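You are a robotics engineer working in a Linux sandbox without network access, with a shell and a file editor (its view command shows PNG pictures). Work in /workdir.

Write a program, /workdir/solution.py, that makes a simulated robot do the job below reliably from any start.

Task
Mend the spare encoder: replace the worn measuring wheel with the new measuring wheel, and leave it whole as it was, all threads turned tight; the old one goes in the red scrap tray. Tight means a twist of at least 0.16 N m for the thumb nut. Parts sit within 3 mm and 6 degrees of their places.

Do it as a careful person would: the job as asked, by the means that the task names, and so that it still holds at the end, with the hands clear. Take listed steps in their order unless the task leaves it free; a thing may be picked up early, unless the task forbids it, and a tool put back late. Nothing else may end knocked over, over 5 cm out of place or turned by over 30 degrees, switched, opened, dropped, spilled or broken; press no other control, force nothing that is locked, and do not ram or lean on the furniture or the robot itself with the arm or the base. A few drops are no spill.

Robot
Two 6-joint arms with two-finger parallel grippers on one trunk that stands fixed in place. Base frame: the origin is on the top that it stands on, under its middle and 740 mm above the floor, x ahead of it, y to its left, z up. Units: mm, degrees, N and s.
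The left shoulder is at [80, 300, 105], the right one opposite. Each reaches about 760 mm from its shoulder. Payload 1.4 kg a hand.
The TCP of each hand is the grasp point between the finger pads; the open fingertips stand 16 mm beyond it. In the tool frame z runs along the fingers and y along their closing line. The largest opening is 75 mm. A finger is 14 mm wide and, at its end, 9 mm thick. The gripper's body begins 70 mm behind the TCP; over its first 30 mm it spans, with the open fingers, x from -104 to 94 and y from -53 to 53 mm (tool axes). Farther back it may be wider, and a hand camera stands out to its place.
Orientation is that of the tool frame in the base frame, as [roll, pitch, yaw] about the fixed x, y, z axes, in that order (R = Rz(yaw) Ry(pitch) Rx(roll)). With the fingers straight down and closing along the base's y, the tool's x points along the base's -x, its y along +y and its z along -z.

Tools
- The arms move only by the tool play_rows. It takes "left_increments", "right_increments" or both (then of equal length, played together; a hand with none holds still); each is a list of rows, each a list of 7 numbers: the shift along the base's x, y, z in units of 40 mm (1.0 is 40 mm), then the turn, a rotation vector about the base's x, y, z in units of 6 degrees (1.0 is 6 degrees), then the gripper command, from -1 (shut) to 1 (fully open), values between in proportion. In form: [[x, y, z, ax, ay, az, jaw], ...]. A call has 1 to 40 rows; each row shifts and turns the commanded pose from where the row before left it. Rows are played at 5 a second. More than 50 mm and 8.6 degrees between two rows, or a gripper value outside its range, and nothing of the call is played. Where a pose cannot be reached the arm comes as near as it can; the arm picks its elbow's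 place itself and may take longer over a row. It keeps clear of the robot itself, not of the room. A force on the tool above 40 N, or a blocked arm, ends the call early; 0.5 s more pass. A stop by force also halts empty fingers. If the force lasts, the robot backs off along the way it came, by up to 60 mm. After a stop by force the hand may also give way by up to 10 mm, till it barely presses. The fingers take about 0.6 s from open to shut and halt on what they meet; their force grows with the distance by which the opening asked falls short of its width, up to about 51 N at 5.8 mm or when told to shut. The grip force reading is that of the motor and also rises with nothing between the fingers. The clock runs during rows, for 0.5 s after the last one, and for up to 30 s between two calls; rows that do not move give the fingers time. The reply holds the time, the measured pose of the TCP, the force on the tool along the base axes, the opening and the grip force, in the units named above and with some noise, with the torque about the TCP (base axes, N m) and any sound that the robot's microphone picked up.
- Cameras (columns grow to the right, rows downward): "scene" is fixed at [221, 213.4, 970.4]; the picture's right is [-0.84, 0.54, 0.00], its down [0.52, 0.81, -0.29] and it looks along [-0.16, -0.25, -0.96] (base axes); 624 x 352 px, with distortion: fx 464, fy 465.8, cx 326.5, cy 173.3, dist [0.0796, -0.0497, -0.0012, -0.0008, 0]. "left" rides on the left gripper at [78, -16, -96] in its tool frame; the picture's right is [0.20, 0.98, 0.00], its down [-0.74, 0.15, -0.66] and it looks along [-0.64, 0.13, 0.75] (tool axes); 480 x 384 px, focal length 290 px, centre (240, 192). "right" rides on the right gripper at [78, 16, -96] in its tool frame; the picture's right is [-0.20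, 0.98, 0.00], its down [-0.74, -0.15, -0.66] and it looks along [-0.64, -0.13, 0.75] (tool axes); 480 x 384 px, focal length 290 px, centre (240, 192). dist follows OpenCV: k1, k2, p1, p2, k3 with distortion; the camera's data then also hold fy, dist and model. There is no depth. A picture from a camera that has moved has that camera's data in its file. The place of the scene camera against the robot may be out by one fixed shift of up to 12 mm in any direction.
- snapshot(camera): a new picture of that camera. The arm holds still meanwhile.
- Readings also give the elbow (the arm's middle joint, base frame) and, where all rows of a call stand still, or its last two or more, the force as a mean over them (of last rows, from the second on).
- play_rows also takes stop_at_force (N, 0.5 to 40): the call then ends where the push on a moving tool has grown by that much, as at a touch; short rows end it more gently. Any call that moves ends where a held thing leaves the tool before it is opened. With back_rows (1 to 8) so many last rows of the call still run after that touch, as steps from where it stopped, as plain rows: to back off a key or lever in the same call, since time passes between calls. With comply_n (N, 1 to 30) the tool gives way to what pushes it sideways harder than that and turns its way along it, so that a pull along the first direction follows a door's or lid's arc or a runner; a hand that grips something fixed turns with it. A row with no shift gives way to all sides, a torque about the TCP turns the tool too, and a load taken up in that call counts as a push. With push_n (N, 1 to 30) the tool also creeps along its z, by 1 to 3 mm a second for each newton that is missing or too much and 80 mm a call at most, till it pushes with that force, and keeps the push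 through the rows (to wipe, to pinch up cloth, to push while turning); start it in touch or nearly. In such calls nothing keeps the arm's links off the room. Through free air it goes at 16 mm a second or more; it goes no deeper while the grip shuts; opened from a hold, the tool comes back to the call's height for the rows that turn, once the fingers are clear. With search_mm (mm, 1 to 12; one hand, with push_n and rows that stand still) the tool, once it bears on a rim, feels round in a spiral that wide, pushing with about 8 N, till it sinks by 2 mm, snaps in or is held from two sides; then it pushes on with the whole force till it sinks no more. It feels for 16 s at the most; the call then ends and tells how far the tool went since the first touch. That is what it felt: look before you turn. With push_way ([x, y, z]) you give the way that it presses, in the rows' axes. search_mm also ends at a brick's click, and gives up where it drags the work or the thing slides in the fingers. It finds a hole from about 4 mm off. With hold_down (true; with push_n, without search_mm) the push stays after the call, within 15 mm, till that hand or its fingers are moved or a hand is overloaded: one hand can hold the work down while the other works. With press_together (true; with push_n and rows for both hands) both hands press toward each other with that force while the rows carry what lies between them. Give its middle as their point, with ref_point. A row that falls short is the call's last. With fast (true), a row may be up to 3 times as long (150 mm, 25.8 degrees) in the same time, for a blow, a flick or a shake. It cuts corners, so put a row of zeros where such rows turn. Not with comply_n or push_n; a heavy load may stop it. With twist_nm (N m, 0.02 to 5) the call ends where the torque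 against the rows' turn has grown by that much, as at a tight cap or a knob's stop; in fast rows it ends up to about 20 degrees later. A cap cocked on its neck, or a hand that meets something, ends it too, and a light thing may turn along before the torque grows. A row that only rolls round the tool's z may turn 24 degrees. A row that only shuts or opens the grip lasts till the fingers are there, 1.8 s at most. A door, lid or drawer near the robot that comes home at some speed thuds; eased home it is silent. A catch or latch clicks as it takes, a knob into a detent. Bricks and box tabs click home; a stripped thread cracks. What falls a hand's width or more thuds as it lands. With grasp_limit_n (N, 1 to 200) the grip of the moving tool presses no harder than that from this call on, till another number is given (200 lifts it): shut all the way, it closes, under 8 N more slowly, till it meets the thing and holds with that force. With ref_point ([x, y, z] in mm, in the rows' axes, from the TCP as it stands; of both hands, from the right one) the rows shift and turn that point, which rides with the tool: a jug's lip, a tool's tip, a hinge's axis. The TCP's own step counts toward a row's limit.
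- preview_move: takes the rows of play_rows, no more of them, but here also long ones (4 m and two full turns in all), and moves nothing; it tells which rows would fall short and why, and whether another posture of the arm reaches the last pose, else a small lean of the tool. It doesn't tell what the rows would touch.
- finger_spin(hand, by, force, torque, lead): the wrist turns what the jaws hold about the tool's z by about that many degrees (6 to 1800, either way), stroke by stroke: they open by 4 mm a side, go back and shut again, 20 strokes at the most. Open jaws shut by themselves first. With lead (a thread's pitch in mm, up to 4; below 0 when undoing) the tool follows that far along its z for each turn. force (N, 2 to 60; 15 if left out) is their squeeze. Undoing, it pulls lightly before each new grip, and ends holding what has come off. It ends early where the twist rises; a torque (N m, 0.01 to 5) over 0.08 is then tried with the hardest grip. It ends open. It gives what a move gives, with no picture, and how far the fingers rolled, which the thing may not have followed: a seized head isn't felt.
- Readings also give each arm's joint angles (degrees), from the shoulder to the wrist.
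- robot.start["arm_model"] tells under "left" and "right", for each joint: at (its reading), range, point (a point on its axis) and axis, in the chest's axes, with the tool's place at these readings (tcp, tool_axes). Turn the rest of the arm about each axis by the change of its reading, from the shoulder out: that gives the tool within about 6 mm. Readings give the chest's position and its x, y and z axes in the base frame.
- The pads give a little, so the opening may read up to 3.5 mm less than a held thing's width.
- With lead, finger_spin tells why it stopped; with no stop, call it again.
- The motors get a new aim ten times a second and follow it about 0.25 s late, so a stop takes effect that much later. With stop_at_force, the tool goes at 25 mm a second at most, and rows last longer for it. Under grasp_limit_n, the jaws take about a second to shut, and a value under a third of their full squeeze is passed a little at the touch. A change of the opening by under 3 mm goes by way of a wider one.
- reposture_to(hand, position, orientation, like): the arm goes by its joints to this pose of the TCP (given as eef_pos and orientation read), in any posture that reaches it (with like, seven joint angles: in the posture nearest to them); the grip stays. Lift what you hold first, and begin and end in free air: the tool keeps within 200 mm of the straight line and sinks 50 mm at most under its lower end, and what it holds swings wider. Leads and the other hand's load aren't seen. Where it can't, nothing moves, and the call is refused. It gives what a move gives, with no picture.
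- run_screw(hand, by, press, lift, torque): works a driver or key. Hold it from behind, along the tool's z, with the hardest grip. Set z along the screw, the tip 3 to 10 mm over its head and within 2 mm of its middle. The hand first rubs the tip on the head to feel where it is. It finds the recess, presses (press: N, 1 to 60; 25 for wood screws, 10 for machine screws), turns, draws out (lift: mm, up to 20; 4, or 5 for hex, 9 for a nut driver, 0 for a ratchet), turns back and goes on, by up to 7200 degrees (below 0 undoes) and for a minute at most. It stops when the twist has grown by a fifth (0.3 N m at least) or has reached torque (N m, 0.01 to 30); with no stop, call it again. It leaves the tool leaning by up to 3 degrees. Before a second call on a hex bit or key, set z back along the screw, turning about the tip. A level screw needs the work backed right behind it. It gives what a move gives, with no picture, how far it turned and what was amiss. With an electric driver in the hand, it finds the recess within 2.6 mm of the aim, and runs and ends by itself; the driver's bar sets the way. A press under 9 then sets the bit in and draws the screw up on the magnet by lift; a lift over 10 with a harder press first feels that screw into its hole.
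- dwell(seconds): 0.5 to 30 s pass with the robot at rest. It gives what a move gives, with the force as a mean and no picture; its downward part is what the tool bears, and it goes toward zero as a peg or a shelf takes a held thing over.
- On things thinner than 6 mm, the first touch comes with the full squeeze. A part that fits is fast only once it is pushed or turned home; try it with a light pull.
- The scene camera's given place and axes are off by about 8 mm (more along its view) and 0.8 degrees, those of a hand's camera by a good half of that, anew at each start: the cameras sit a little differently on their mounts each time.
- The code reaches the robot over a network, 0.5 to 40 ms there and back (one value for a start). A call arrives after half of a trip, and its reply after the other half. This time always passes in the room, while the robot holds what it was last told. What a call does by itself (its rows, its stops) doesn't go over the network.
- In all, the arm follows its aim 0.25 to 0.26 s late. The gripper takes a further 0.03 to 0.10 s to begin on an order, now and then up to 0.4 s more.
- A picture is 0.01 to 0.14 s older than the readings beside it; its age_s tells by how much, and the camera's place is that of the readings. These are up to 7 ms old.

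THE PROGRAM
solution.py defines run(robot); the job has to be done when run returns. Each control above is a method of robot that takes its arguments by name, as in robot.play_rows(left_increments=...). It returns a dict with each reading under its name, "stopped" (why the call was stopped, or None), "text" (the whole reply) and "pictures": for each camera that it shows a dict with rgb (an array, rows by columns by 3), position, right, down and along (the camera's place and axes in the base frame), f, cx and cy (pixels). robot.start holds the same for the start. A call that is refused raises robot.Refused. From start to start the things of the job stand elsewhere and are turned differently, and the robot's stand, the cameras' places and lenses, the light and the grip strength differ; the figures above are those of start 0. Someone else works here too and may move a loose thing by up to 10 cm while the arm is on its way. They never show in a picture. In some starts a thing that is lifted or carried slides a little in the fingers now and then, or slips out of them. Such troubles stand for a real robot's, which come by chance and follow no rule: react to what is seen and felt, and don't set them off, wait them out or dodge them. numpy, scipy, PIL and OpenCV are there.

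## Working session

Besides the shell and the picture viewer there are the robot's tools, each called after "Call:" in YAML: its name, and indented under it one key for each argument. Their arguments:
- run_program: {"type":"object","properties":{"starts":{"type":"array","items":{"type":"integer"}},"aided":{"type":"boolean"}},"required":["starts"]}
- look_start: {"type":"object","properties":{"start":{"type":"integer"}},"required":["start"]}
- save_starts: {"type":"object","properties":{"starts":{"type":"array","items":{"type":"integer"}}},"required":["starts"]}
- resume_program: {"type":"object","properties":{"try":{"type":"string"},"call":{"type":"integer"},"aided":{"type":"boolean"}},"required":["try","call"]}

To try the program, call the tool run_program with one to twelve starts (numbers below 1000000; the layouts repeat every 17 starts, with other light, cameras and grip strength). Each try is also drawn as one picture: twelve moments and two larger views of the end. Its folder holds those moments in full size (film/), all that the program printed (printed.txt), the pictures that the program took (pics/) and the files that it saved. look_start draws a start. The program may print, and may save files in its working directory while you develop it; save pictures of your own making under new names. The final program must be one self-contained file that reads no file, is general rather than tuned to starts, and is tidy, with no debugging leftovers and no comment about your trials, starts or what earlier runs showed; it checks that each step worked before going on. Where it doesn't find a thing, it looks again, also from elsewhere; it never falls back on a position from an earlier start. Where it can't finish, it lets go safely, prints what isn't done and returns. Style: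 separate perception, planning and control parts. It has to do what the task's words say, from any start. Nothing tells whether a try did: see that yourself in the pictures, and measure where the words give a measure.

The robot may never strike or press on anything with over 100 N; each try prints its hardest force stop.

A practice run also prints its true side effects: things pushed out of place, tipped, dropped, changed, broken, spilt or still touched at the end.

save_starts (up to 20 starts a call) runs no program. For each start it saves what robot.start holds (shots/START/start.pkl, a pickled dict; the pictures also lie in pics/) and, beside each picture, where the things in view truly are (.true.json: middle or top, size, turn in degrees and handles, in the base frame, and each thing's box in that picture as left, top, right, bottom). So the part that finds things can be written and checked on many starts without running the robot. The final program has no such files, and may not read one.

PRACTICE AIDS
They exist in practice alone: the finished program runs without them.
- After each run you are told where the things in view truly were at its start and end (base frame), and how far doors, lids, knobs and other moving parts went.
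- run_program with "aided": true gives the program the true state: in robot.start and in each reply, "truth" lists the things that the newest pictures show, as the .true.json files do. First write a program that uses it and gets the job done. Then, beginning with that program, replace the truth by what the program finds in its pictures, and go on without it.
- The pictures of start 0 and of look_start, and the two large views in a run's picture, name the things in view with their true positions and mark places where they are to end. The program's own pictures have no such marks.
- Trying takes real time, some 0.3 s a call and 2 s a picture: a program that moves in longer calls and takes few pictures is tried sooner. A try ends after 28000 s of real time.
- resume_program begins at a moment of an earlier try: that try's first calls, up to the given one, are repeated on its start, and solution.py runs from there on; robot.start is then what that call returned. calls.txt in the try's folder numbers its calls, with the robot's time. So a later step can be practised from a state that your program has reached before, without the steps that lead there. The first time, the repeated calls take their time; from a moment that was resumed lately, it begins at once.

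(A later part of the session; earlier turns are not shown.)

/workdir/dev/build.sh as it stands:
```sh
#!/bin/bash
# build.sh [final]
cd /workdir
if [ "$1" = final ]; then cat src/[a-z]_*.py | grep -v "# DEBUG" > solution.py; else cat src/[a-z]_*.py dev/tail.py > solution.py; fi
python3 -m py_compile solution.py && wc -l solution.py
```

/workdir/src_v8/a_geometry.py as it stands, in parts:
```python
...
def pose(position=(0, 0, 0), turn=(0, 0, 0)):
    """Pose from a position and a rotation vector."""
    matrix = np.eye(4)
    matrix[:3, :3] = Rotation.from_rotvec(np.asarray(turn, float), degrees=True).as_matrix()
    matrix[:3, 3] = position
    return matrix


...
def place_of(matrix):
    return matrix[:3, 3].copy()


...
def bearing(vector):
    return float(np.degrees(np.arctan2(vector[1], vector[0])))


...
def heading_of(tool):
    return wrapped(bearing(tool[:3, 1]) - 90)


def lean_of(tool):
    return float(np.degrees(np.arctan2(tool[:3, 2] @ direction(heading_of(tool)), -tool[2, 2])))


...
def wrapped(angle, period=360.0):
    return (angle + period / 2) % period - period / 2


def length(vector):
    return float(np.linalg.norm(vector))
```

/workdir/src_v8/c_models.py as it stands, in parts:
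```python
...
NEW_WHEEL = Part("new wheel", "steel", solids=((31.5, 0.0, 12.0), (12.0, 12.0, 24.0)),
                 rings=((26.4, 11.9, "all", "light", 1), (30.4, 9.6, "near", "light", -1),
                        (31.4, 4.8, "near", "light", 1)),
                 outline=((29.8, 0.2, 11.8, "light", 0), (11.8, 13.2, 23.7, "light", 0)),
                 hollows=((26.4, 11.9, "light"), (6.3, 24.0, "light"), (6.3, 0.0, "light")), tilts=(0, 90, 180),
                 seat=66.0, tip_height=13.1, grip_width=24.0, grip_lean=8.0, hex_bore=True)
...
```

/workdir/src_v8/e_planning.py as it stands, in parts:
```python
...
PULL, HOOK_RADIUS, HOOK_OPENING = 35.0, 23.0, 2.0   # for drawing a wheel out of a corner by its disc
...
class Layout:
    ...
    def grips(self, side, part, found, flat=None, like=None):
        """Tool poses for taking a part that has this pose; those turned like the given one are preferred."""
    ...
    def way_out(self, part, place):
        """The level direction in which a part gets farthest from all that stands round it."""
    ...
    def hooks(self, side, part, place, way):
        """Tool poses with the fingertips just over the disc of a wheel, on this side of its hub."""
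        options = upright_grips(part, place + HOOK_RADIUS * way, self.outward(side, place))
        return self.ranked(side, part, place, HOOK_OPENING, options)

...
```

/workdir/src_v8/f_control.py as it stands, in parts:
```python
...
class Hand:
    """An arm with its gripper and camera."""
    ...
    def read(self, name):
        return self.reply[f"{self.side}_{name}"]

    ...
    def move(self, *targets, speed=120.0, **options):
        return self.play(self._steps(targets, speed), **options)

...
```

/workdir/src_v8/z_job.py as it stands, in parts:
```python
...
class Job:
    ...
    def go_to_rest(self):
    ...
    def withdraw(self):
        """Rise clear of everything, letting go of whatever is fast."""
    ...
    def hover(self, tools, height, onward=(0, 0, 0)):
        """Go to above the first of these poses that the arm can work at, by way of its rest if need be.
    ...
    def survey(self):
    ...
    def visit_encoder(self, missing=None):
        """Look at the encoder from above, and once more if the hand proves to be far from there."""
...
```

View /workdir/runs/048_start421/film.png

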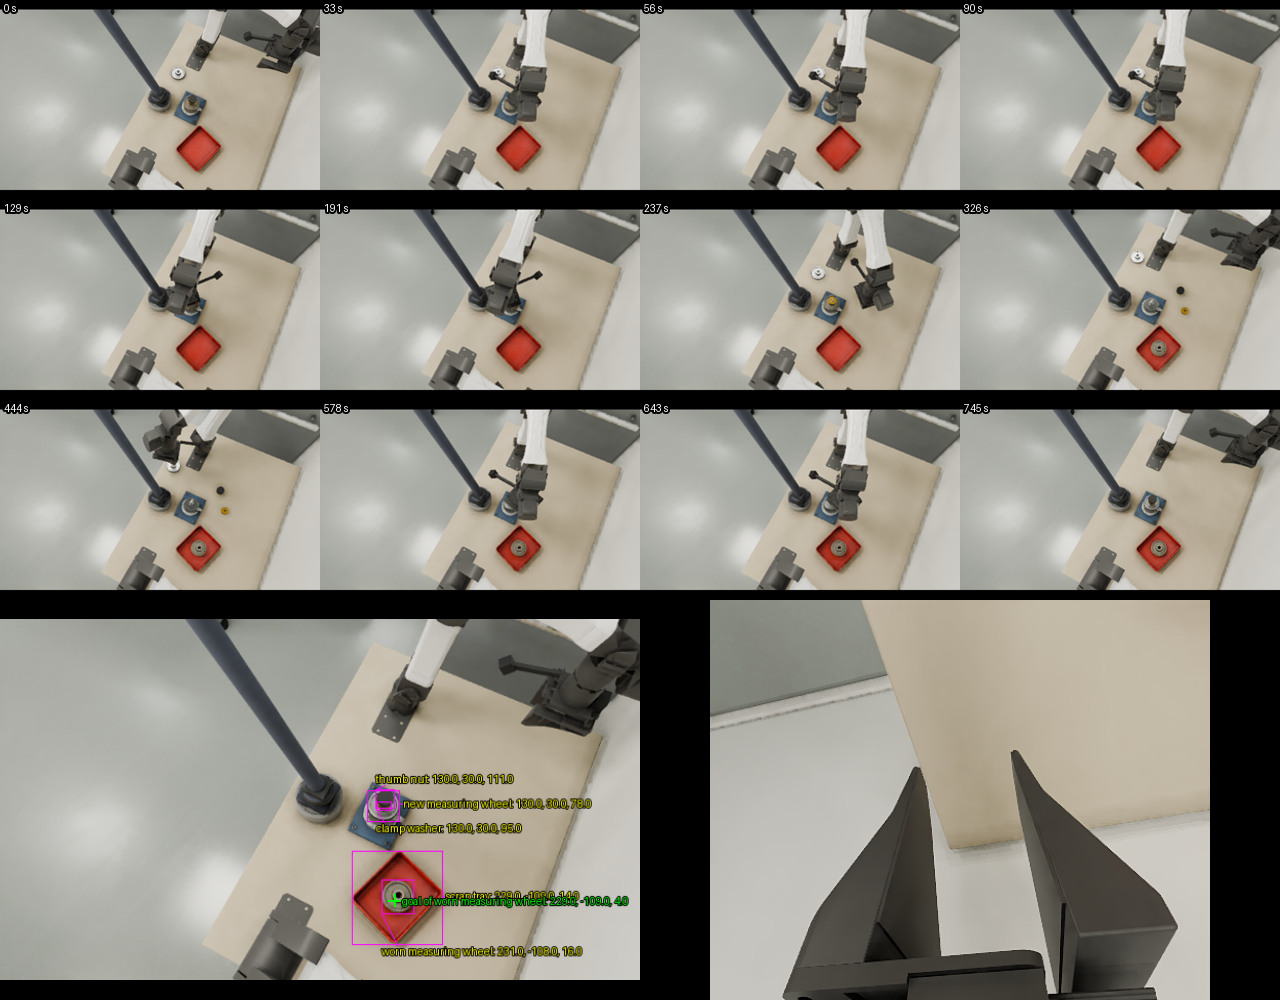

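```bash
cd /workdir && ls runs/048_start421 runs/048_start421/pics | head -80 | tr '\n' ' '; echo; grep -v "preview" runs/048_start421/calls.txt | sed -n '235,300p' | cut -c1-220; for r in 047_start418 047_start413 047_start392 047_start414; do echo $r; n=$(grep -n "## final" runs/$r/trace.txt | head -1 | cut -d: -f1); sed -n "$((n-9)),$((n+1))p" runs/$r/trace.txt | cut -c1-300; done
```

```text
runs/048_start421: calls.txt film film.png pics printed.txt solution.py  runs/048_start421/pics: 000_left.json 000_left.png 000_right.json 000_right.png 000_scene.json 000_scene.png 001_scene.json 001_scene.png 002_scene.json 002_scene.png 006_left.json 006_left.png 010_left.json 010_left.png 015_left.json 015_left.png 164_left.json 164_left.png 169_left.json 169_left.png 199_right.json 199_right.png 202_right.json 202_right.png 207_right.json 207_right.png 214_right.json 214_right.png 235_right.json 235_right.png 248_left.json 248_left.png 372_left.json 372_left.png 412_left.json 412_left.png 468_left.json 468_left.png 476_left.json 476_left.png 483_left.json 483_left.png 492_left.json 492_left.png 495_scene.json 495_scene.png 498_left.json 498_left.png 561_left.json 561_left.png 568_left.json 568_left.png 581_left.json 581_left.png 584_left.json 584_left.png 589_left.json 589_left.png 610_left.json 610_left.png 613_left.json 613_left.png 619_left.json 619_left.png 633_left.json 633_left.png 636_left.json 636_left.png 640_left.json 640_left.png 659_left.json 
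441 392.1 s play_rows
442 393.2 s play_rows
443 394.5 s play_rows
444 394.5 s snapshot
446 396.6 s play_rows
447 397.6 s play_rows
449 404.2 s play_rows
451 408.0 s play_rows
452 408.0 s snapshot
454 418.1 s play_rows
455 418.1 s snapshot
457 425.1 s play_rows
458 425.1 s snapshot
481 432.6 s play_rows
519 443.6 s play_rows
520 443.6 s snapshot
523 445.1 s play_rows
524 445.8 s play_rows
525 446.5 s play_rows
526 447.2 s play_rows
527 447.2 s snapshot
528 448.0 s play_rows
529 448.7 s play_rows
530 449.4 s play_rows
531 450.1 s play_rows
532 450.8 s play_rows
533 451.5 s play_rows
534 452.2 s play_rows
535 453.0 s play_rows
536 453.7 s play_rows
537 454.4 s play_rows
538 455.5 s play_rows
539 456.6 s play_rows
540 456.6 s snapshot
542 461.4 s play_rows
543 461.4 s snapshot
544 462.5 s play_rows
545 463.2 s play_rows
546 463.9 s play_rows
547 464.6 s play_rows
548 464.6 s snapshot
549 465.7 s play_rows
550 466.4 s play_rows
551 467.1 s play_rows
552 467.8 s play_rows
553 468.5 s play_rows
554 469.2 s play_rows
555 469.9 s play_rows
556 470.6 s play_rows
557 471.3 s play_rows
558 472.0 s play_rows
559 472.7 s play_rows
560 473.4 s play_rows
561 474.2 s play_rows
562 474.9 s play_rows
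563 475.6 s play_rows
564 476.7 s play_rows
565 478.4 s play_rows
567 479.5 s play_rows
568 479.5 s snapshot
570 484.3 s play_rows
571 484.3 s snapshot
573 485.5 s play_rows
574 486.2 s play_rows
575 486.9 s play_rows
576 487.6 s play_rows
047_start418
402 screw_on<fasten<persist t735.3 l d[   0.     0.    -0.4   -1.1   -1.1 -120. ] p[131.2, 29.0, 126.6] o[-179.0, 1.8, 60.7] F[0.5, -1.0, -0.3] Mz0.22 w33.1 g52.1 
403 regrip<screw_on<fasten<persist t739.2 l d[ -0.5  -0.6  -0.6   1.1   1.1 119.9] p[129.7, 30.2, 125.7] o[-179.8, -0.1, 178.6] F[0.9, -4.0, 0.4] Mz-0.07 w50.2 g0.0 
404 grip<regrip<screw_on<fasten<persist t740.4 l d[0. 0. 0. 0. 0. 0.] p[129.7, 29.2, 125.6] o[-179.6, -0.1, 178.7] F[0.2, -3.0, 0.5] Mz-0.04 w32.5 g51.6 
405 screw_on<fasten<persist t742.1 l d[   0.     0.    -0.4   -1.1   -1.1 -120. ] p[129.5, 29.1, 125.5] o[-178.9, -0.4, 169.2] F[0.6, -0.6, -0.1] Mz-0.16 w32.5 g51.8 stopped in row 4 (left hand): the torque grew by the amount asked; the commanded pose is now the measured one
406 regrip<screw_on<fasten<persist t743.9 l d[  0.8  -0.5 -12.7  -1.4   1.5 -29.4] p[132.3, 35.1, 114.5] o[-177.8, -1.2, 141.2] F[-0.7, 2.8, -0.7] Mz0.09 w49.5 g0.0 
407 _steer<settle<regrip<screw_on<fasten<persist t744.6 l d[-2.1 -5.5  8.8  0.3 -1.5 -2. ] p[128.5, 25.8, 122.5] o[-177.8, -0.1, 139.3] F[-0.8, 4.6, -3.0] Mz0.04 w49.5 g0.0 
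408 _steer<settle<regrip<screw_on<fasten<persist t745.3 l d[ 0.9  2.   2.4  0.9 -0.8 -0.5] p[129.3, 27.0, 124.9] o[-179.1, -0.1, 138.8] F[0.1, 4.0, -1.9] Mz0.04 w49.5 g0.0 
409 grip<regrip<screw_on<fasten<persist t746.4 l d[0. 0. 0. 0. 0. 0.] p[130.3, 28.1, 124.9] o[-179.5, -0.1, 138.4] F[0.3, 3.6, -0.7] Mz0.06 w32.5 g52.1 
410 screw_on<fasten<persist t751.2 l d[  0.    0.   -0.2  -0.7  -0.6 -70. ] p[130.0, 28.6, 124.9] o[-179.5, -0.1, 118.8] F[0.4, -1.0, -0.8] Mz-0.02 w32.1 g52.1 stopped in row 13 (left hand): the torque grew by the amount asked; the commanded pose is now the measured one
## final 17 stopped in row 13 (left hand): the torque grew by the amount asked; the commanded pose is now the measured one 19.59938605517064
411 grip<withdraw<let_go_on_spindle<screw_on<fasten< t752.3 l d[0. 0. 0. 0. 0. 0.] p[130.2, 28.6, 124.7] o[-179.6, 0.0, 118.8] F[0.2, 0.9, -0.3] Mz0.0 w48.0 g0.0 
047_start413
455 screw_on<fasten<persist t687.5 l d[   0.     0.    -0.4    0.    -5.2 -119.9] p[121.7, 20.8, 125.1] o[179.2, 2.1, 47.4] F[-0.6, -2.3, 1.0] Mz0.13 w31.9 g56.4 
456 regrip<screw_on<fasten<persist t691.5 l d[ -0.6  -0.1  -0.1   0.1   5.1 119.8] p[123.1, 18.7, 125.6] o[-177.7, 0.6, 165.0] F[1.1, -3.5, 0.4] Mz-0.06 w50.0 g0.0 
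457 grip<regrip<screw_on<fasten<persist t693.1 l d[0. 0. 0. 0. 0. 0.] p[123.2, 20.6, 125.2] o[-178.0, 0.6, 165.0] F[1.1, -3.4, 0.5] Mz-0.07 w32.0 g56.9 
458 screw_on<fasten<persist t694.6 l d[   0.     0.    -0.4    0.    -5.2 -119.9] p[122.3, 20.6, 124.7] o[-177.8, 1.5, 149.3] F[1.5, -1.1, 1.9] Mz0.0 w32.0 g56.4 stopped in row 3 (left hand): the torque grew by the amount asked; the commanded pose is now the measured one
459 regrip<screw_on<fasten<persist t696.1 l d[ -1.   -1.3  -4.2  -0.7  -0.4 -24. ] p[122.9, 25.3, 120.6] o[-178.0, 1.8, 126.5] F[-1.7, 3.8, -1.6] Mz0.05 w48.9 g0.0 
460 _steer<settle<regrip<screw_on<fasten<persist t696.9 l d[-0.6 -4.   3.6  0.1 -0.5 -1.2] p[121.3, 16.2, 124.6] o[-177.8, 2.7, 125.0] F[-0.8, 4.4, -1.9] Mz0.04 w48.9 g0.0 
461 _steer<settle<regrip<screw_on<fasten<persist t697.6 l d[ 0.7  3.3  0.4  0.8 -0.2 -0. ] p[121.5, 17.5, 124.5] o[-178.0, 2.5, 124.9] F[-0.5, 5.8, -2.6] Mz0.06 w48.9 g0.1 
462 grip<regrip<screw_on<fasten<persist t698.8 l d[0. 0. 0. 0. 0. 0.] p[122.4, 19.1, 124.4] o[-178.5, 2.2, 124.6] F[-0.2, 5.1, -0.7] Mz0.09 w32.0 g57.5 
463 screw_on<fasten<persist t702.9 l d[  0.    0.   -0.2  -0.   -3.  -69.9] p[122.0, 18.6, 124.4] o[-178.9, 2.7, 111.8] F[0.8, 0.1, -0.2] Mz-0.08 w32.0 g57.1 stopped in row 10 (left hand): the torque grew by the amount asked; the commanded pose is now the measured one
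## final 17 stopped in row 10 (left hand): the torque grew by the amount asked; the commanded pose is now the measured one 12.797002209781681
464 grip<withdraw<let_go_on_spindle<screw_on<fasten< t704.0 l d[0. 0. 0. 0. 0. 0.] p[122.3, 18.5, 124.3] o[-178.9, 2.7, 111.8] F[0.4, 0.0, 0.1] Mz-0.04 w47.8 g0.0 
047_start392
384 screw_on<fasten<persist t703.9 l d[   0.     0.    -0.4    0.2    5.2 -119.9] p[141.1, 38.0, 127.4] o[-178.8, -1.5, 47.0] F[0.4, -3.4, 2.5] Mz0.12 w33.0 g58.1 
385 regrip<screw_on<fasten<persist t708.1 l d[  0.1  -0.6  -0.3  -0.2  -5.1 120. ] p[140.0, 37.7, 125.3] o[177.4, -0.6, 165.0] F[1.3, -5.5, 1.4] Mz-0.08 w49.5 g0.0 
386 grip<regrip<screw_on<fasten<persist t709.2 l d[0. 0. 0. 0. 0. 0.] p[139.5, 37.6, 125.1] o[177.6, -0.5, 165.0] F[1.7, -3.5, 1.0] Mz-0.15 w32.6 g58.1 
387 screw_on<fasten<persist t714.4 l d[   0.     0.    -0.4    0.2    5.2 -119.9] p[139.1, 37.6, 126.1] o[179.1, -0.8, 125.7] F[-0.4, 0.6, 0.4] Mz-0.13 w32.6 g58.0 stopped in row 12 (left hand): the torque grew by the amount asked; the commanded pose is now the measured one
388 regrip<screw_on<fasten<persist t715.5 l d[6.6 4.3 0.7 0.3 0.1 1.8] p[145.5, 41.2, 126.3] o[178.9, -1.3, 127.2] F[-1.2, -0.3, -0.5] Mz-0.04 w49.3 g0.0 
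389 _steer<settle<regrip<screw_on<fasten<persist t716.3 l d[-4.8 -2.9 -1.5  0.6 -0.  -1.6] p[141.1, 40.0, 126.5] o[178.7, -1.2, 126.1] F[0.5, 2.1, -0.7] Mz-0.05 w49.3 g0.0 
390 _steer<settle<regrip<screw_on<fasten<persist t717.0 l d[-1.3 -1.9 -1.6  0.6  0.2 -0.8] p[138.9, 38.9, 123.4] o[178.3, -2.2, 125.4] F[-1.1, 5.2, -3.1] Mz0.03 w49.3 g0.0 
391 grip<regrip<screw_on<fasten<persist t718.6 l d[0. 0. 0. 0. 0. 0.] p[138.6, 38.2, 123.3] o[178.6, -2.3, 125.5] F[-1.8, 2.3, 0.7] Mz0.07 w32.4 g57.6 
392 screw_on<fasten<persist t723.8 l d[  0.    0.   -0.2   0.2   3.  -69.9] p[138.9, 38.7, 123.8] o[179.2, -2.8, 107.4] F[0.4, -0.2, 0.4] Mz-0.04 w32.0 g55.2 stopped in row 12 (left hand): the torque grew by the amount asked; the commanded pose is now the measured one
## final 17 stopped in row 12 (left hand): the torque grew by the amount asked; the commanded pose is now the measured one 18.08924145544961
393 grip<withdraw<let_go_on_spindle<screw_on<fasten< t724.9 l d[0. 0. 0. 0. 0. 0.] p[138.9, 39.1, 123.6] o[179.2, -2.8, 107.4] F[-0.2, -0.4, -0.6] Mz0.02 w47.9 g0.1 
047_start414
449 regrip<screw_on<fasten<persist t726.0 l d[ -0.2  -0.2  -0.8   2.8   8.5 119.7] p[119.2, 20.1, 128.2] o[-175.8, -0.5, 165.7] F[1.0, -2.8, 0.3] Mz-0.06 w49.4 g0.1 
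450 grip<regrip<screw_on<fasten<persist t727.6 l d[0. 0. 0. 0. 0. 0.] p[119.0, 20.8, 127.8] o[-176.0, -0.4, 165.7] F[0.2, -2.9, 1.3] Mz-0.02 w32.2 g56.5 
451 screw_on<fasten<persist t736.3 l d[   0.     0.    -0.4   -2.8   -8.5 -119.7] p[116.6, 22.0, 125.1] o[-179.9, 4.0, 47.9] F[-0.8, -3.0, -0.3] Mz0.13 w32.1 g56.8 
452 regrip<screw_on<fasten<persist t740.5 l d[ -0.6  -0.1  -0.1   2.7   8.6 119.7] p[119.4, 20.6, 127.5] o[-175.7, -0.4, 165.8] F[1.8, -5.5, 3.4] Mz-0.09 w48.8 g0.0 
453 grip<regrip<screw_on<fasten<persist t741.6 l d[0. 0. 0. 0. 0. 0.] p[119.5, 20.6, 127.4] o[-175.7, -0.5, 166.0] F[-0.3, -2.8, 0.1] Mz-0.05 w32.0 g57.5 
454 screw_on<fasten<persist t749.9 l d[   0.     0.    -0.4   -2.8   -8.5 -119.7] p[115.0, 21.7, 124.1] o[-179.4, 4.1, 52.0] F[1.4, -1.2, 0.5] Mz-0.05 w32.0 g57.0 stopped in row 29 (left hand): the torque grew by the amount asked; the commanded pose is now the measured one
455 regrip<screw_on<fasten<persist t752.9 l d[ 3.6 -1.1  4.8 -0.6  3.4 74.8] p[117.5, 20.8, 127.5] o[-176.2, 3.5, 127.0] F[-0.4, -3.5, 1.5] Mz-0.08 w49.0 g0.0 
456 grip<regrip<screw_on<fasten<persist t754.0 l d[0. 0. 0. 0. 0. 0.] p[118.2, 21.4, 127.3] o[-176.5, 3.6, 127.1] F[1.0, -4.7, 1.7] Mz-0.14 w32.8 g56.5 
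457 screw_on<fasten<persist t758.1 l d[  0.    0.   -0.2  -1.7  -5.  -69.8] p[116.5, 21.4, 126.7] o[-176.5, 4.6, 114.0] F[-0.5, 0.1, 0.5] Mz-0.05 w32.8 g56.9 stopped in row 11 (left hand): the torque grew by the amount asked; the commanded pose is now the measured one
## final 16 stopped in row 11 (left hand): the torque grew by the amount asked; the commanded pose is now the measured one 13.122067582187071
458 grip<withdraw<let_go_on_spindle<screw_on<fasten< t759.2 l d[0. 0. 0. 0. 0. 0.] p[116.7, 21.4, 126.7] o[-176.5, 4.6, 114.0] F[0.4, 0.3, -0.1] Mz0.0 w48.5 g0.1 
```

```bash
cd /workdir && cat runs/048_start421/printed.txt; grep -v preview runs/048_start421/calls.txt | sed -n '195,236p' | tr '\n' ';'; echo; grep snapshot runs/048_start421/calls.txt | tr '\n' ';'; ls runs/048_start421/film; python3 - <<'EOF'
import cv2, numpy as np, json
n=['235_right','248_left','372_left','412_left','468_left','476_left','483_left','492_left','495_scene','498_left','561_left','568_left']
T=[]
for k in n:
    im=cv2.imread(f'/workdir/runs/048_start421/pics/{k}.png'); im=cv2.resize(im,(400,320)); cv2.putText(im,k,(5,20),0,0.6,(0,0,255),2); T.append(im)
    j=json.load(open(f'/workdir/runs/048_start421/pics/{k}.json')); print(k,j.get('position'),j.get('along'))
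cv2.imwrite('/workdir/dev/v.png',np.vstack([np.hstack(T[i:i+4]) for i in range(0,12,4)]))
EOF
```

```text
Setback: the new wheel is not where it was.
Setback: the new wheel had first to be drawn out of a corner.
Setback: the left arm did not get through (stopped in row 7 (left hand): the arm was blocked; the commanded pose is now the measured one).
Setback: the new wheel slipped out of the fingers.
Done: the new wheel is on, the thumb nut is tight and the worn wheel is in the tray.
213 316.7 s snapshot;248 325.1 s play_rows;335 335.9 s play_rows;336 335.9 s snapshot;337 336.8 s play_rows;338 337.5 s play_rows;339 338.2 s play_rows;340 338.9 s play_rows;341 339.7 s play_rows;342 340.4 s play_rows;343 341.1 s play_rows;344 341.8 s play_rows;346 342.5 s play_rows;348 343.2 s play_rows;350 343.9 s play_rows;352 344.7 s play_rows;354 345.4 s play_rows;356 346.1 s play_rows;358 346.8 s play_rows;360 347.5 s play_rows;362 348.2 s play_rows;364 349.0 s play_rows;365 349.7 s play_rows;366 351.4 s play_rows;369 353.2 s play_rows;371 359.0 s play_rows;373 365.7 s play_rows;374 365.7 s snapshot;400 373.5 s play_rows;429 384.8 s play_rows;430 384.9 s snapshot;432 386.4 s play_rows;433 387.1 s play_rows;434 387.8 s play_rows;435 388.5 s play_rows;436 389.2 s play_rows;437 389.2 s snapshot;438 390.0 s play_rows;439 390.7 s play_rows;440 391.4 s play_rows;441 392.1 s play_rows;442 393.2 s play_rows;
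1 1.6 s snapshot;2 1.7 s snapshot;5 17.5 s snapshot;8 19.1 s snapshot;13 23.9 s snapshot;134 246.4 s snapshot;138 249.6 s snapshot;166 278.4 s snapshot;169 280.0 s snapshot;174 283.8 s snapshot;181 292.1 s snapshot;201 307.1 s snapshot;213 316.7 s snapshot;336 335.9 s snapshot;374 365.7 s snapshot;430 384.9 s snapshot;437 389.2 s snapshot;444 394.5 s snapshot;452 408.0 s snapshot;455 418.1 s snapshot;458 425.1 s snapshot;520 443.6 s snapshot;527 447.2 s snapshot;540 456.6 s snapshot;543 461.4 s snapshot;548 464.6 s snapshot;568 479.5 s snapshot;571 484.3 s snapshot;577 487.6 s snapshot;590 496.6 s snapshot;593 499.4 s snapshot;597 501.9 s snapshot;616 516.1 s snapshot;619 518.8 s snapshot;625 522.1 s snapshot;631 526.8 s snapshot;634 529.4 s snapshot;639 532.6 s snapshot;713 741.5 s snapshot;00_0s.png
01_33s.png
02_56s.png
03_90s.png
04_129s.png
05_191s.png
06_237s.png
07_326s.png
08_444s.png
09_578s.png
10_643s.png
11_745s.png
235_right [169.8, -174.2, 158.7] [0.5353, 0.4652, -0.705]
248_left [72.2, 201.1, 189.2] [-0.3912, -0.2961, -0.8714]
372_left [56.3, 224.8, 182.1] [-0.4843, -0.15, -0.862]
412_left [94.7, 196.4, 209.8] [-0.7497, -0.1037, -0.6536]
468_left [94.0, 195.5, 167.8] [-0.7486, -0.1025, -0.655]
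476_left [92.9, 177.3, 130.5] [-0.7663, 0.0691, -0.6387]
483_left [94.1, 177.8, 140.3] [-0.7598, 0.076, -0.6456]
492_left [85.1, 120.6, 248.0] [0.4517, -0.6031, -0.6575]
495_scene [183.4, -265.7, 985.7] [-0.1485, 0.2939, -0.9442]
498_left [87.8, 193.8, 202.8] [-0.7475, -0.0775, -0.6597]
561_left [89.5, 222.0, 170.7] [-0.6697, -0.3106, -0.6746]
568_left [92.6, 197.2, 133.9] [-0.746, -0.1257, -0.654]
```

View /workdir/dev/v.png

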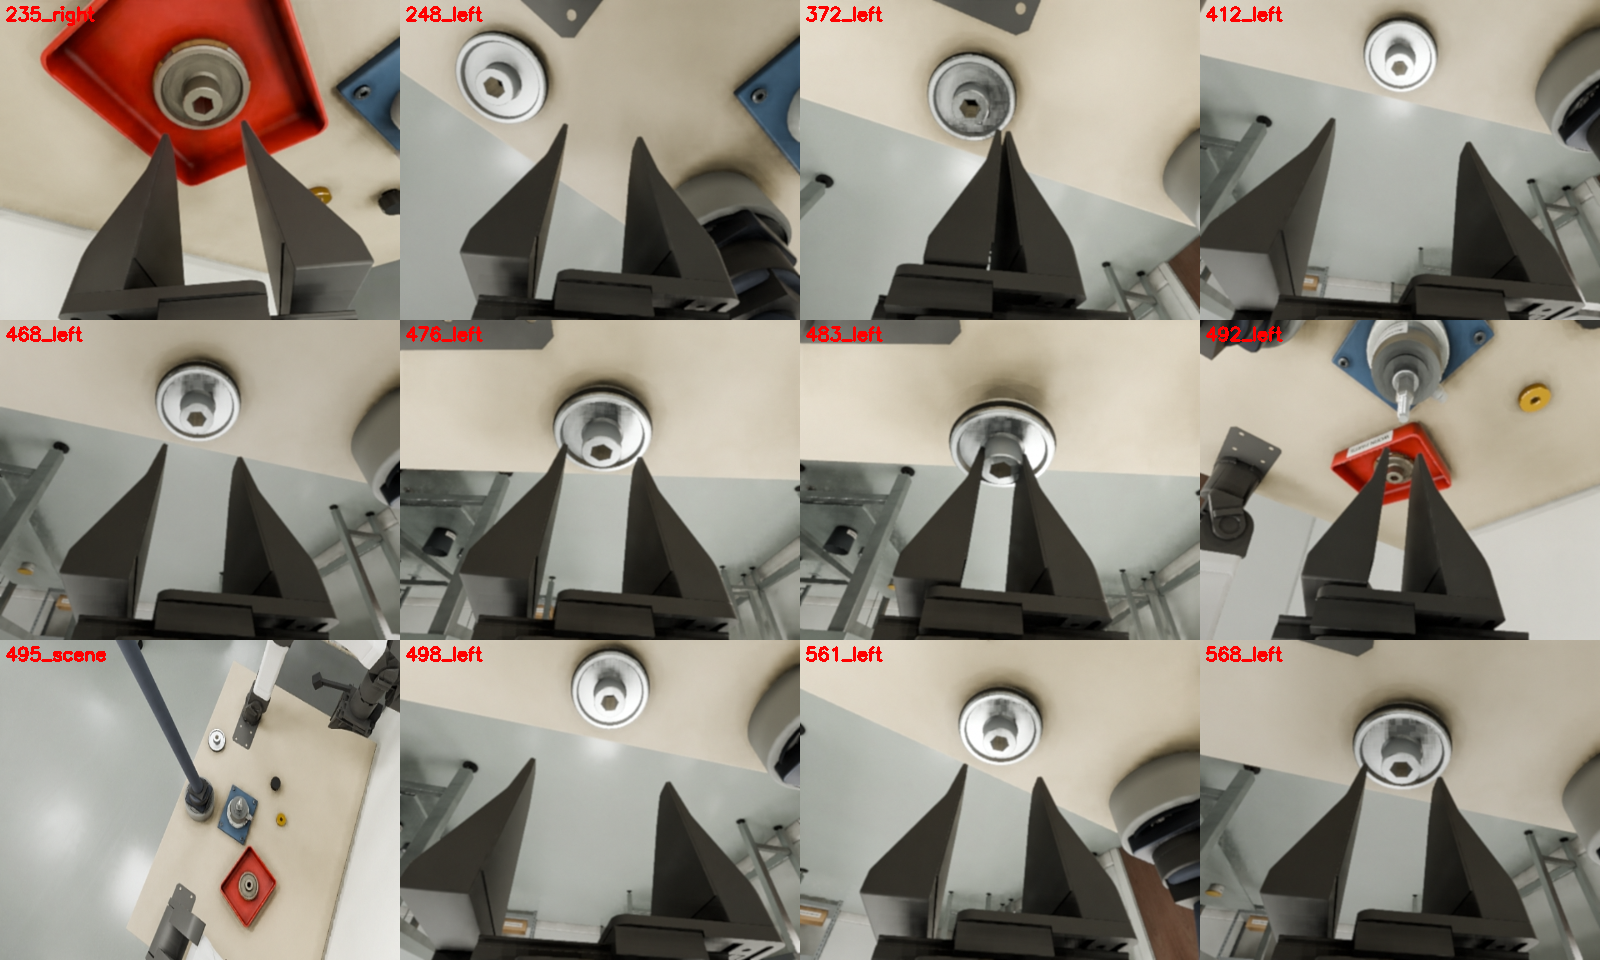

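```bash
cd /workdir && cat > solution.py <<'EOF'
def run(robot):
    print(robot.start["text"])
    robot.snapshot(camera="scene")
    robot.snapshot(camera="left")
    robot.snapshot(camera="right")
EOF
sed -n '362,375p' runs/048_start421/calls.txt
```

```text
362 348.2 s play_rows
363 348.3 s preview_move
364 349.0 s play_rows
365 349.7 s play_rows
366 351.4 s play_rows
367 351.4 s preview_move
368 351.5 s preview_move
369 353.2 s play_rows
370 353.3 s preview_move
371 359.0 s play_rows
372 359.2 s preview_move
373 365.7 s play_rows
374 365.7 s snapshot
375 366.3 s preview_move
```

Call:
resume_program:
  try: "048_start421"
  call: 369

```text
start 421: the program ran to its end; ended at 357 s after 3 calls; force stops 0; side effects: none; picture: runs/049_start421/film.png
truly, at the start (base frame, mm): new measuring wheel middle [14.0, 150.0, 12.0], turned -34.0 degrees; clamp washer middle [130.0, 30.0, 95.0], turned -90.0 degrees; thumb nut middle [130.0, 30.0, 111.0], turned -90.0 degrees; worn measuring wheel middle [130.0, 30.0, 78.0], turned -90.0 degrees; red scrap tray top [229.0, -109.0, 4.0], turned -109.0 degrees; scrap tray middle [229.0, -109.0, 14.0], turned -109.0 degrees
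truly, at the end (base frame, mm): new measuring wheel middle [-23.0, 173.0, 12.0], turned -41.0 degrees; clamp washer middle [265.0, 82.0, 5.0], turned -71.0 degrees; thumb nut middle [214.0, 155.0, 11.0], turned -7.0 degrees; worn measuring wheel middle [232.0, -108.0, 16.0], turned -101.0 degrees; red scrap tray top [229.0, -109.0, 4.0], turned -109.0 degrees; scrap tray middle [229.0, -109.0, 14.0], turned -109.0 degrees
t: 356.6
left_eef_pos: [309.3, 308.7, 143.8]
left_orientation: [-176.2, -5.5, -179.2]
left_wrist_force: [-7.5, 0.3, -3.8]
left_moment: [0.05, -0.07, -0.08]
left_grip_width: 3.2
left_grasp_force: 0.1
left_joint angles: [-3.8, 9.8, 0.0, 91.0, 84.9, 86.5, -3.0]
left_elbow: [124.8, 305.3, 363.6]
right_eef_pos: [313.6, -308.7, 128.8]
right_orientation: [178.7, -4.5, -178.7]
right_wrist_force: [-1.5, 0.6, -0.7]
right_moment: [-0.03, -0.04, -0.05]
right_grip_width: 38.6
right_grasp_force: 0.0
right_joint angles: [-2.1, 9.7, 0.0, 94.1, 80.7, 89.0, -3.3]
right_elbow: [127.1, -301.1, 365.1]
left joints allow a turn about the tool's z of: [120.0, -120.0]
the left forearm leant on something, up to 22 N
chest position: [0.0, -0.0, 105.0]
chest axes: [[1.0, 0.0, 0.0], [0.0, 1.0, 0.0], [0.0, 0.0, 1.0]]
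```

```bash
cd /workdir && cp final_v3.py solution.py; grep -l "leant\|blocked" runs/*/trace.txt | tr '\n' ' '; echo; grep -h "leant\|blocked" runs/0[2-4]*/trace.txt | sed 's/F\[.*g[0-9.]* / /' | cut -c1-300 | tail -50; ls runs/049_start421/pics
```

```text
runs/021_start200/trace.txt runs/021_start201/trace.txt runs/021_start202/trace.txt runs/021_start204/trace.txt runs/021_start205/trace.txt runs/021_start207/trace.txt runs/021_start209/trace.txt runs/021_start211/trace.txt runs/022_start221/trace.txt runs/022_start222/trace.txt runs/022_start226/trace.txt runs/022_start231/trace.txt runs/026_start250/trace.txt runs/026_start251/trace.txt runs/026_start252/trace.txt runs/026_start253/trace.txt runs/029_start322/trace.txt runs/030_start317/trace.txt runs/030_start334/trace.txt runs/031_start334/trace.txt 
37 travel<go t48.9 l d[ 172.6 -222.   -52.3   -3.1   -8.2  -31.3] p[352.7, 226.6, 113.1] o[-178.6, -0.5, 171.4]  outside); the commanded pose is now the measured one
## Setback the left arm did not get through (stopped in row 7 (left hand): the arm was blocked (forearm on something outside); the commanded pose is now the measured one)
184 travel<go t340.2 l d[  50.9 -185.8  -45.4   -4.    -8.9  -36.2] p[351.1, 161.6, 88.0] o[-174.7, 0.8, 161.9]  the left forearm leant on something, up to 11 N | stops so far: 1 | stopped in row 8 (left hand): the arm was blocked; the commanded pose is now the measured one
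## Setback the left arm did not get through (stopped in row 8 (left hand): the arm was blocked; the commanded pose is now the measured one)
753 travel<go t367.3 l d[  64.9 -361.6  -46.3   -4.9   -5.9  -52.8] p[347.8, 184.7, 111.4] o[178.0, -1.0, 163.4]  the left forearm leant on something, up to 22 N | stops so far: 1 | stopped in row 9 (left hand): the arm was blocked; the commanded pose is now the measured one
## Setback the left arm did not get through (stopped in row 9 (left hand): the arm was blocked; the commanded pose is now the measured one)
411 travel<_dropping_travel<go<hover<study<take_from t451.6 r d[-375.7  139.2   -7.9    3.7    7.8  223.1] p[-68.6, -155.9, 121.2] o[178.2, 8.3, 45.5]  the right forearm leant on something, up to 7 N
522 travel<_dropping_travel<go<hover<study<take_from t523.2 r d[-362.5  128.4  -44.9    1.5   -1.6  206.8] p[-66.2, -179.6, 87.0] o[179.4, 2.3, 24.6]  the right forearm leant on something, up to 12 N
530 travel<_dropping_travel<go<go_to_rest<persist t533.9 r d[ 362.5 -128.7   44.9   -1.3    0.6 -161.8] p[24.2, -155.9, 88.9] o[176.6, -0.9, -50.7]  the right forearm leant on something, up to 19 N | stops so far: 1 | stopped in row 8 (right hand): the arm was blocked; the commanded pose is now the 
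## Setback: the right arm did not get through (stopped in row 8 (right hand): the arm was blocked; the commanded pose is now the measured one).
1787 travel<_dropping_travel<go<go_to_rest<persist t640.5 r d[ 326.6 -208.6   44.    -1.4   35.2  -33.8] p[21.9, -98.7, 90.9] o[178.9, 28.9, -158.2]  the right forearm leant on something, up to 13 N | stops so far: 2 | stopped in row 5 (right hand): the arm was blocked; the commanded pose is now the
## Setback: the right arm did not get through (stopped in row 5 (right hand): the arm was blocked; the commanded pose is now the measured one).
1789 travel<_dropping_travel<go<go_to_rest<clear_off t644.7 r d[ 273.3 -210.1   39.7   -7.3   28.9  -23. ] p[291.8, -308.7, 127.7] o[177.5, -0.8, 178.6]  the right forearm leant on something, up to 10 N | stops so far: 2
401 travel<_dropping_travel<go<hover<study<take_from t377.0 r d[-364.5  147.4   -7.8   -5.2   -6.9   25.8] p[-59.4, -148.4, 120.1] o[-178.0, 4.9, -148.4]  the right forearm leant on something, up to 8 N
847 travel<_dropping_travel<go<hover<study<take_from t508.8 r d[-360.1   99.4  -45.8    2.    -1.1  198.1] p[-55.8, -195.2, 81.4] o[178.2, -1.4, 20.6]  the right forearm leant on something, up to 14 N
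855 travel<_dropping_travel<go<go_to_rest<persist t522.4 r d[ 369.9 -108.4   45.8   -0.1    2.6  -93.3] p[313.1, -303.8, 125.2] o[179.7, -3.5, -177.4]  the right forearm leant on something, up to 9 N
1483 travel<_dropping_travel<go<wide_views<search<loc t592.7 r d[-111.2  -19.6    0.     0.    -0.1   40. ] p[-11.2, -168.8, 135.5] o[179.7, -2.7, -57.3]  the right forearm leant on something, up to 7 N
2202 travel<_dropping_travel<go<wide_views<search<loc t649.8 r d[-111.2  -19.6    0.     0.1   -0.2   40. ] p[-12.0, -168.7, 136.2] o[179.6, -2.6, -57.3]  the right forearm leant on something, up to 8 N
288 travel<_dropping_travel<travel<go_to_rest<persis t446.6 l d[ 308.9 -117.2    7.8    7.     3.1 -133.4] p[27.5, 447.9, 130.9] o[165.4, -4.1, -78.3]  the left forearm leant on something, up to 29 N | stops so far: 2, the hardest at 40 N | stopped in row 12 (left hand): the force on the tool passed
637 travel<_dropping_travel<travel<hover<hover_with_ t327.4 l d[239.3 -78.4  -5.2  -1.7   3.8  -1.4] p[269.9, 83.7, 61.1] o[-177.5, -6.0, 24.7]  the left forearm leant on something, up to 11 N
461 _dropping_travel<travel<go<bring_over_stud<start t601.2 l d[  1.4  -1.   19.2 -63.2 -55.2 -17.9] p[178.3, 91.0, 156.4] o[178.3, 79.2, 128.2]  outside); the commanded pose is now the measured one
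462 grip<_dropping_travel<travel<go<bring_over_stud< t601.9 l d[0. 0. 0. 0. 0. 0.] p[175.6, 89.7, 156.7] o[-179.4, 79.2, 130.4]  outside); the commanded pose is now the measured one
353 travel<_dropping_travel<travel<hover<study<take_ t451.1 l d[296.4 134.7 -81.   10.3   1.2 -35. ] p[411.2, 157.8, 93.1] o[-179.1, 0.9, 85.3]  the left forearm leant on something, up to 12 N
356 travel<_dropping_travel<travel<hover<study<take_ t455.1 l d[ -5.1  10.4   0.9 -19.4 -29.9  76.6] p[421.4, 178.2, 80.0] o[-178.8, 37.0, 163.4]  the left forearm leant on something, up to 12 N
423 travel<travel<hover<study<take_from_table<take<f t403.4 l d[-321.  -197.1  -12.3  -32.3  -16.5  -79. ] p[37.2, 71.0, 119.9] o[-179.3, 21.4, 116.8]  stops so far: 1 | stopped in row 23 (left hand): the arm was blocked (arm near the robot's body); the commanded pose is now the measured one
## Setback: the left arm did not get through (stopped in row 23 (left hand): the arm was blocked (arm near the robot's body); the commanded pose is now the measured one).
872 travel<travel<hover<study<take_from_table<take<f t517.0 l d[-317.5 -209.9  -12.3  -32.1  -18.5  -76.8] p[42.0, 63.4, 127.8] o[-178.5, 23.2, 115.3]  stops so far: 2 | stopped in row 18 (left hand): the arm was blocked (arm near the robot's body); the commanded pose is now the measured one
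## Setback: the left arm did not get through (stopped in row 18 (left hand): the arm was blocked (arm near the robot's body); the commanded pose is now the measured one).
74 travel<travel<go_to_rest t27.6 l d[307.5 224.5  40.   26.3  27.2  59.4] p[11.1, 90.4, 99.3] o[179.7, 23.7, 120.9]  the left forearm leant on something, up to 14 N | stops so far: 1 | stopped in row 5 (left hand): the arm was blocked (forearm on the robot's body); the commanded pose is now the mea
## Place (-25, 72)  l15 FAIL the left arm did not get through (out of reach) STUCK the left arm did not get through (stopped in row 5 (left hand): the arm was blocked (forea 69
242 travel<travel<hover t146.3 l d[-281.2 -195.2  -57.1   -1.4   -8.5 -205.2] p[27.3, 110.4, 85.2] o[-179.3, -7.3, -23.2]  the left forearm leant on something, up to 11 N | stops so far: 1
318 travel<travel<hover t193.5 l d[-328.2 -170.8  -57.3   -1.4   -9.9 -175.7] p[-18.9, 134.0, 84.7] o[-177.9, 8.9, 6.1]  the left forearm leant on something, up to 17 N | stops so far: 1
331 travel<travel<go t207.1 l d[274.6 -38.7  11.1   2.   -0.8 127.6] p[251.9, 96.3, 75.2] o[-177.5, 7.3, 131.9]  the left forearm leant on something, up to 12 N | stops so far: 1
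336 travel<travel<hover t218.1 l d[-303.2 -176.   -57.3   -7.3    6.9 -183.1] p[7.1, 130.3, 82.7] o[-177.2, 8.9, -1.9]  the left forearm leant on something, up to 8 N | stops so far: 1
349 travel<travel<go t232.4 l d[247.6 -33.2  11.1   2.8  -1.4 134.6] p[252.8, 96.5, 77.6] o[-177.6, 7.3, 132.0]  the left forearm leant on something, up to 11 N | stops so far: 1
354 travel<travel<hover t243.4 l d[-328.2 -135.6  -57.3   -8.1    6.2 -165.9] p[-18.6, 167.8, 83.1] o[-177.3, 7.7, 15.4]  the left forearm leant on something, up to 5 N | stops so far: 1
366 travel<travel<go t257.1 l d[272.4 -72.3  11.1   1.4  -0.9 117.2] p[252.0, 97.3, 78.1] o[-177.8, 7.3, 131.8]  the left forearm leant on something, up to 15 N | stops so far: 1
484 travel<travel<hover t318.3 l d[-281.1 -126.8  -57.1   -1.2    8.2 -150.5] p[25.8, 178.9, 81.8] o[-177.1, -9.6, 30.7]  the left forearm leant on something, up to 6 N | stops so far: 1
262 travel<travel<hover t164.1 l d[-281.2 -195.4  -57.    -2.    -8.5 -205.1] p[29.1, 109.1, 84.8] o[-179.6, -7.2, -25.2]  the left forearm leant on something, up to 5 N
278 travel<travel<go t178.4 l d[224.7 -11.2  10.9   3.9   0.  157.3] p[255.4, 99.4, 75.8] o[-178.2, -10.5, 130.1]  the left forearm leant on something, up to 6 N
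332 travel<travel<hover t207.9 l d[-328.2 -171.   -57.2   -7.2    4.7 -175.7] p[30.9, 116.5, 98.2] o[-178.3, 7.3, 20.5]  left hand out of reach, approached as far as the arm can: row 28 (row 28: the arm would meet the robot's body; short by 5.0 mm and 2.0 degrees) | the left forearm leant on somethi
334 travel<travel<go_to_rest t214.5 l d[278.1 188.9  40.8   6.4  -2.9 158.3] p[299.8, 306.5, 135.2] o[-177.1, -1.7, 174.9]  the left forearm leant on something, up to 12 N
336 travel<travel<hover t221.1 l d[-303.2 -176.2  -57.2   -7.5    5.7 -183.1] p[-0.5, 132.2, 80.2] o[-177.7, 9.4, -6.8]  the left forearm leant on something, up to 7 N
348 travel<travel<go t233.9 l d[238.9 -27.7  11.1   2.6  -1.  131.9] p[242.4, 99.1, 72.3] o[-177.4, 7.5, 127.4]  the left forearm leant on something, up to 9 N
354 travel<travel<hover t245.7 l d[-328.2 -135.8  -57.2   -8.4    5.9 -165.9] p[-26.9, 171.6, 80.8] o[-177.6, 8.4, 10.1]  the left forearm leant on something, up to 5 N
365 travel<travel<go t258.6 l d[263.7 -66.   11.1   1.6  -0.6 115.1] p[243.8, 100.7, 74.4] o[-177.4, 7.7, 127.3]  the left forearm leant on something, up to 16 N
517 travel<travel<hover t318.9 r d[-281.9  465.5  -43.8   -3.7   -5.6  199.4] p[360.4, -217.2, 126.6] o[174.1, -7.1, -110.6]  the right forearm leant on something, up to 33 N | stops so far: 1 | stopped in row 16 (right hand): the arm was blocked; the commanded pose is now the measured one
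519 travel<travel<go_to_rest t322.2 r d[-55.1 -78.9  -2.7  -3.8  -6.9 -69.1] p[310.5, -294.3, 123.7] o[-179.9, -1.1, -179.5]  the right forearm leant on something, up to 7 N | stops so far: 1
## Place (25, 170)  l41 r43 FAIL the right arm did not get through (stopped in row 16 (right hand): the arm was blocked; the commanded pose is now the measured one 63
445 travel<travel<go_to_rest<hover t302.4 l d[291.  149.9  78.   -6.1   2.6 152. ] p[305.5, 309.6, 134.4] o[-178.4, -1.6, 178.1]  the left forearm leant on something, up to 15 N
408_scene.json
408_scene.png
409_left.json
409_left.png
410_right.json
410_right.png
```

```bash
cd /workdir && ls -t dev | head -60 | tr '\n' ' '; grep -l "Place" dev/*.py; ls runs | grep "^03[0-3]" | tr '\n' ' '; cat $(grep -l "Place" dev/*.py | head -1)
```

```text
v.png t72.py spindle2.pkl t71.py spindle.pkl mk_spindle.py e74.py t73.py e73.py e72.py feel.py perch.py seek.py e71.py t70.py e70.py askew.py t60.py unused.py pulltest.py t56.py t55.py breach.sh reach.py t54.py t53.py t52.py t51.py t50.py breakaway.py t45.py __pycache__ t44.py v1.png t43.py t42.py dbg.sh binj.sh inject.py t40.py ed.py t41.py t35.py t34.py t33.py drops.py t32.py washers.pkl t31.py t30.py v2.png t25.py t24.py tail.py t23.py build.sh t22.py t21.py t20.py at.py dev/reach.py
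030_start317 030_start334 031_start317 031_start334 031_start351 032_start317 033_start302 033_start312 033_start313 033_start316 033_start322 
# practice only: can the hands get down to a wheel at these places (no wheel is there)?
def _job(robot):
    job = Job(robot); job.survey(); layout = job.layout
    job.visit_encoder()
    for xy in PLACES:
        place = np.r_[xy, 0.0] + layout.origin; n0 = len(robot.log); note = ''; layout.failed_grips.clear()
        for attempt in range(3):
            try:
                for hand in job.hands_for(place, job.fitter):
                    job.use(hand); hand.asked_opening = 40
                    tools = layout.grips(hand.side, NEW_WHEEL, pose(place))
                    note += f' {hand.side[0]}{len(tools)}'
                    if (grip := job.hover(tools, 50)) is not None: break
                else: note += ' NONE'; break
                layout.failed_grips.append(grip)
                note += f' h{wrapped(heading_of(grip) - layout.outward(hand.side, place)):.0f} l{lean_of(grip):.0f}'
                job.lower_round(NEW_WHEEL, raised(grip, 3)); hand.rise(grip[2, 3] + 20)
                park = layout.on_axis(0) + (120, 60, 0)
                if job.hover([raised(tool_pose(park, layout.outward(hand.side, park) + t, lean_of(grip)), 30) for t in (0, -30, 30, -60, 60)], 30) is None: raise Retry('no park')
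                note += ' OK'; break
            except Retry as reason:
                note += f' FAIL({str(reason)[-45:]})'
                try: job.withdraw()
                except Retry: pass
        try: job.withdraw(); job.go_to_rest()
        except Retry as reason: note += f' STUCK {str(reason)[:90]}'
        lean = [o['text'].split('leant on something')[1][:12] for _, _, o in robot.log[n0:] if 'leant' in o.get('text', '')]
        print('Place', xy, note, len(robot.log) - n0, lean or '')
```

```bash
cd /workdir && cat > dev/lean.py <<'EOF'
# practice only: where does the forearm touch on the way to and from the back corner?
def _stepwise(self, route):
    self.lag = None; self.trail.append(route)
    for k, target in enumerate(route):
        hitch = self.move(target, speed=150)
        t = self.reply['text']; out = place_of(self.tool) - self.foot
        lean = t.split('leant on something')[1][:14] if 'leant' in t else ''
        print('step', k, place_of(self.tool), 'r', round(length(out[:2])), 'swing', round(bearing(out)), 'roll', round(wrapped(heading_of(self.tool) - bearing(out))), 'lean', round(lean_of(self.tool)), self.read('joint angles'), self.read('elbow'), lean, hitch or '')
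        if lean and _shots[0] < 10:
            _shots[0] += 1; self.robot.snapshot(camera='scene'); self.robot.snapshot(camera='right')
        if hitch: return hitch
_shots = [0]
def _job(robot):
    job = Job(robot); job.survey(); layout = job.layout
    job.visit_encoder(); hand = job.hand
    Hand.travel = _stepwise
    for xy, kind in (((-48, 195), 'hook'), ((-23, 173), 'grip'), ((-20, 135), 'grip')):
        place = np.r_[xy, 0.0] + layout.origin
        print('Place', xy, kind)
        try:
            way = layout.way_out(NEW_WHEEL, place)
            hand.asked_opening = 2 if kind == 'hook' else 40
            tools = layout.hooks(hand.side, NEW_WHEEL, place, way) if kind == 'hook' else layout.grips(hand.side, NEW_WHEEL, pose(place))
            print('Tool', job.hover(tools, 40, 0.6 * PULL * way if kind == 'hook' else (0, 0, 0)) is not None)
            job.go_to_rest()
        except Retry as reason:
            print('Fail', reason); job.withdraw(); job.go_to_rest()
EOF
dev/build.sh && cat dev/lean.py >> solution.py
```

```text
2009 solution.py
```

Call:
run_program:
  starts: [421]
  aided: true

```text
start 421: the program ran to its end; ended at 118 s after 180 calls; force stops 0; side effects: none; picture: runs/050_start421/film.png
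truly, at the start (base frame, mm): new measuring wheel middle [14.0, 150.0, 12.0], turned -34.0 degrees; clamp washer middle [130.0, 30.0, 95.0], turned -90.0 degrees; thumb nut middle [130.0, 30.0, 111.0], turned -90.0 degrees; worn measuring wheel middle [130.0, 30.0, 78.0], turned -90.0 degrees; red scrap tray top [229.0, -109.0, 4.0], turned -109.0 degrees; scrap tray middle [229.0, -109.0, 14.0], turned -109.0 degrees
truly, at the end (base frame, mm): new measuring wheel middle [14.0, 150.0, 12.0], turned -34.0 degrees; clamp washer middle [130.0, 30.0, 95.0], turned -90.0 degrees; thumb nut middle [130.0, 30.0, 111.0], turned -90.0 degrees; worn measuring wheel middle [130.0, 30.0, 78.0], turned -90.0 degrees; red scrap tray top [229.0, -109.0, 4.0], turned -109.0 degrees; scrap tray middle [229.0, -109.0, 14.0], turned -109.0 degrees
Place (-48, 195) hook
Tool True
Place (-23, 173) grip
Tool True
Place (-20, 135) grip
Tool True
```

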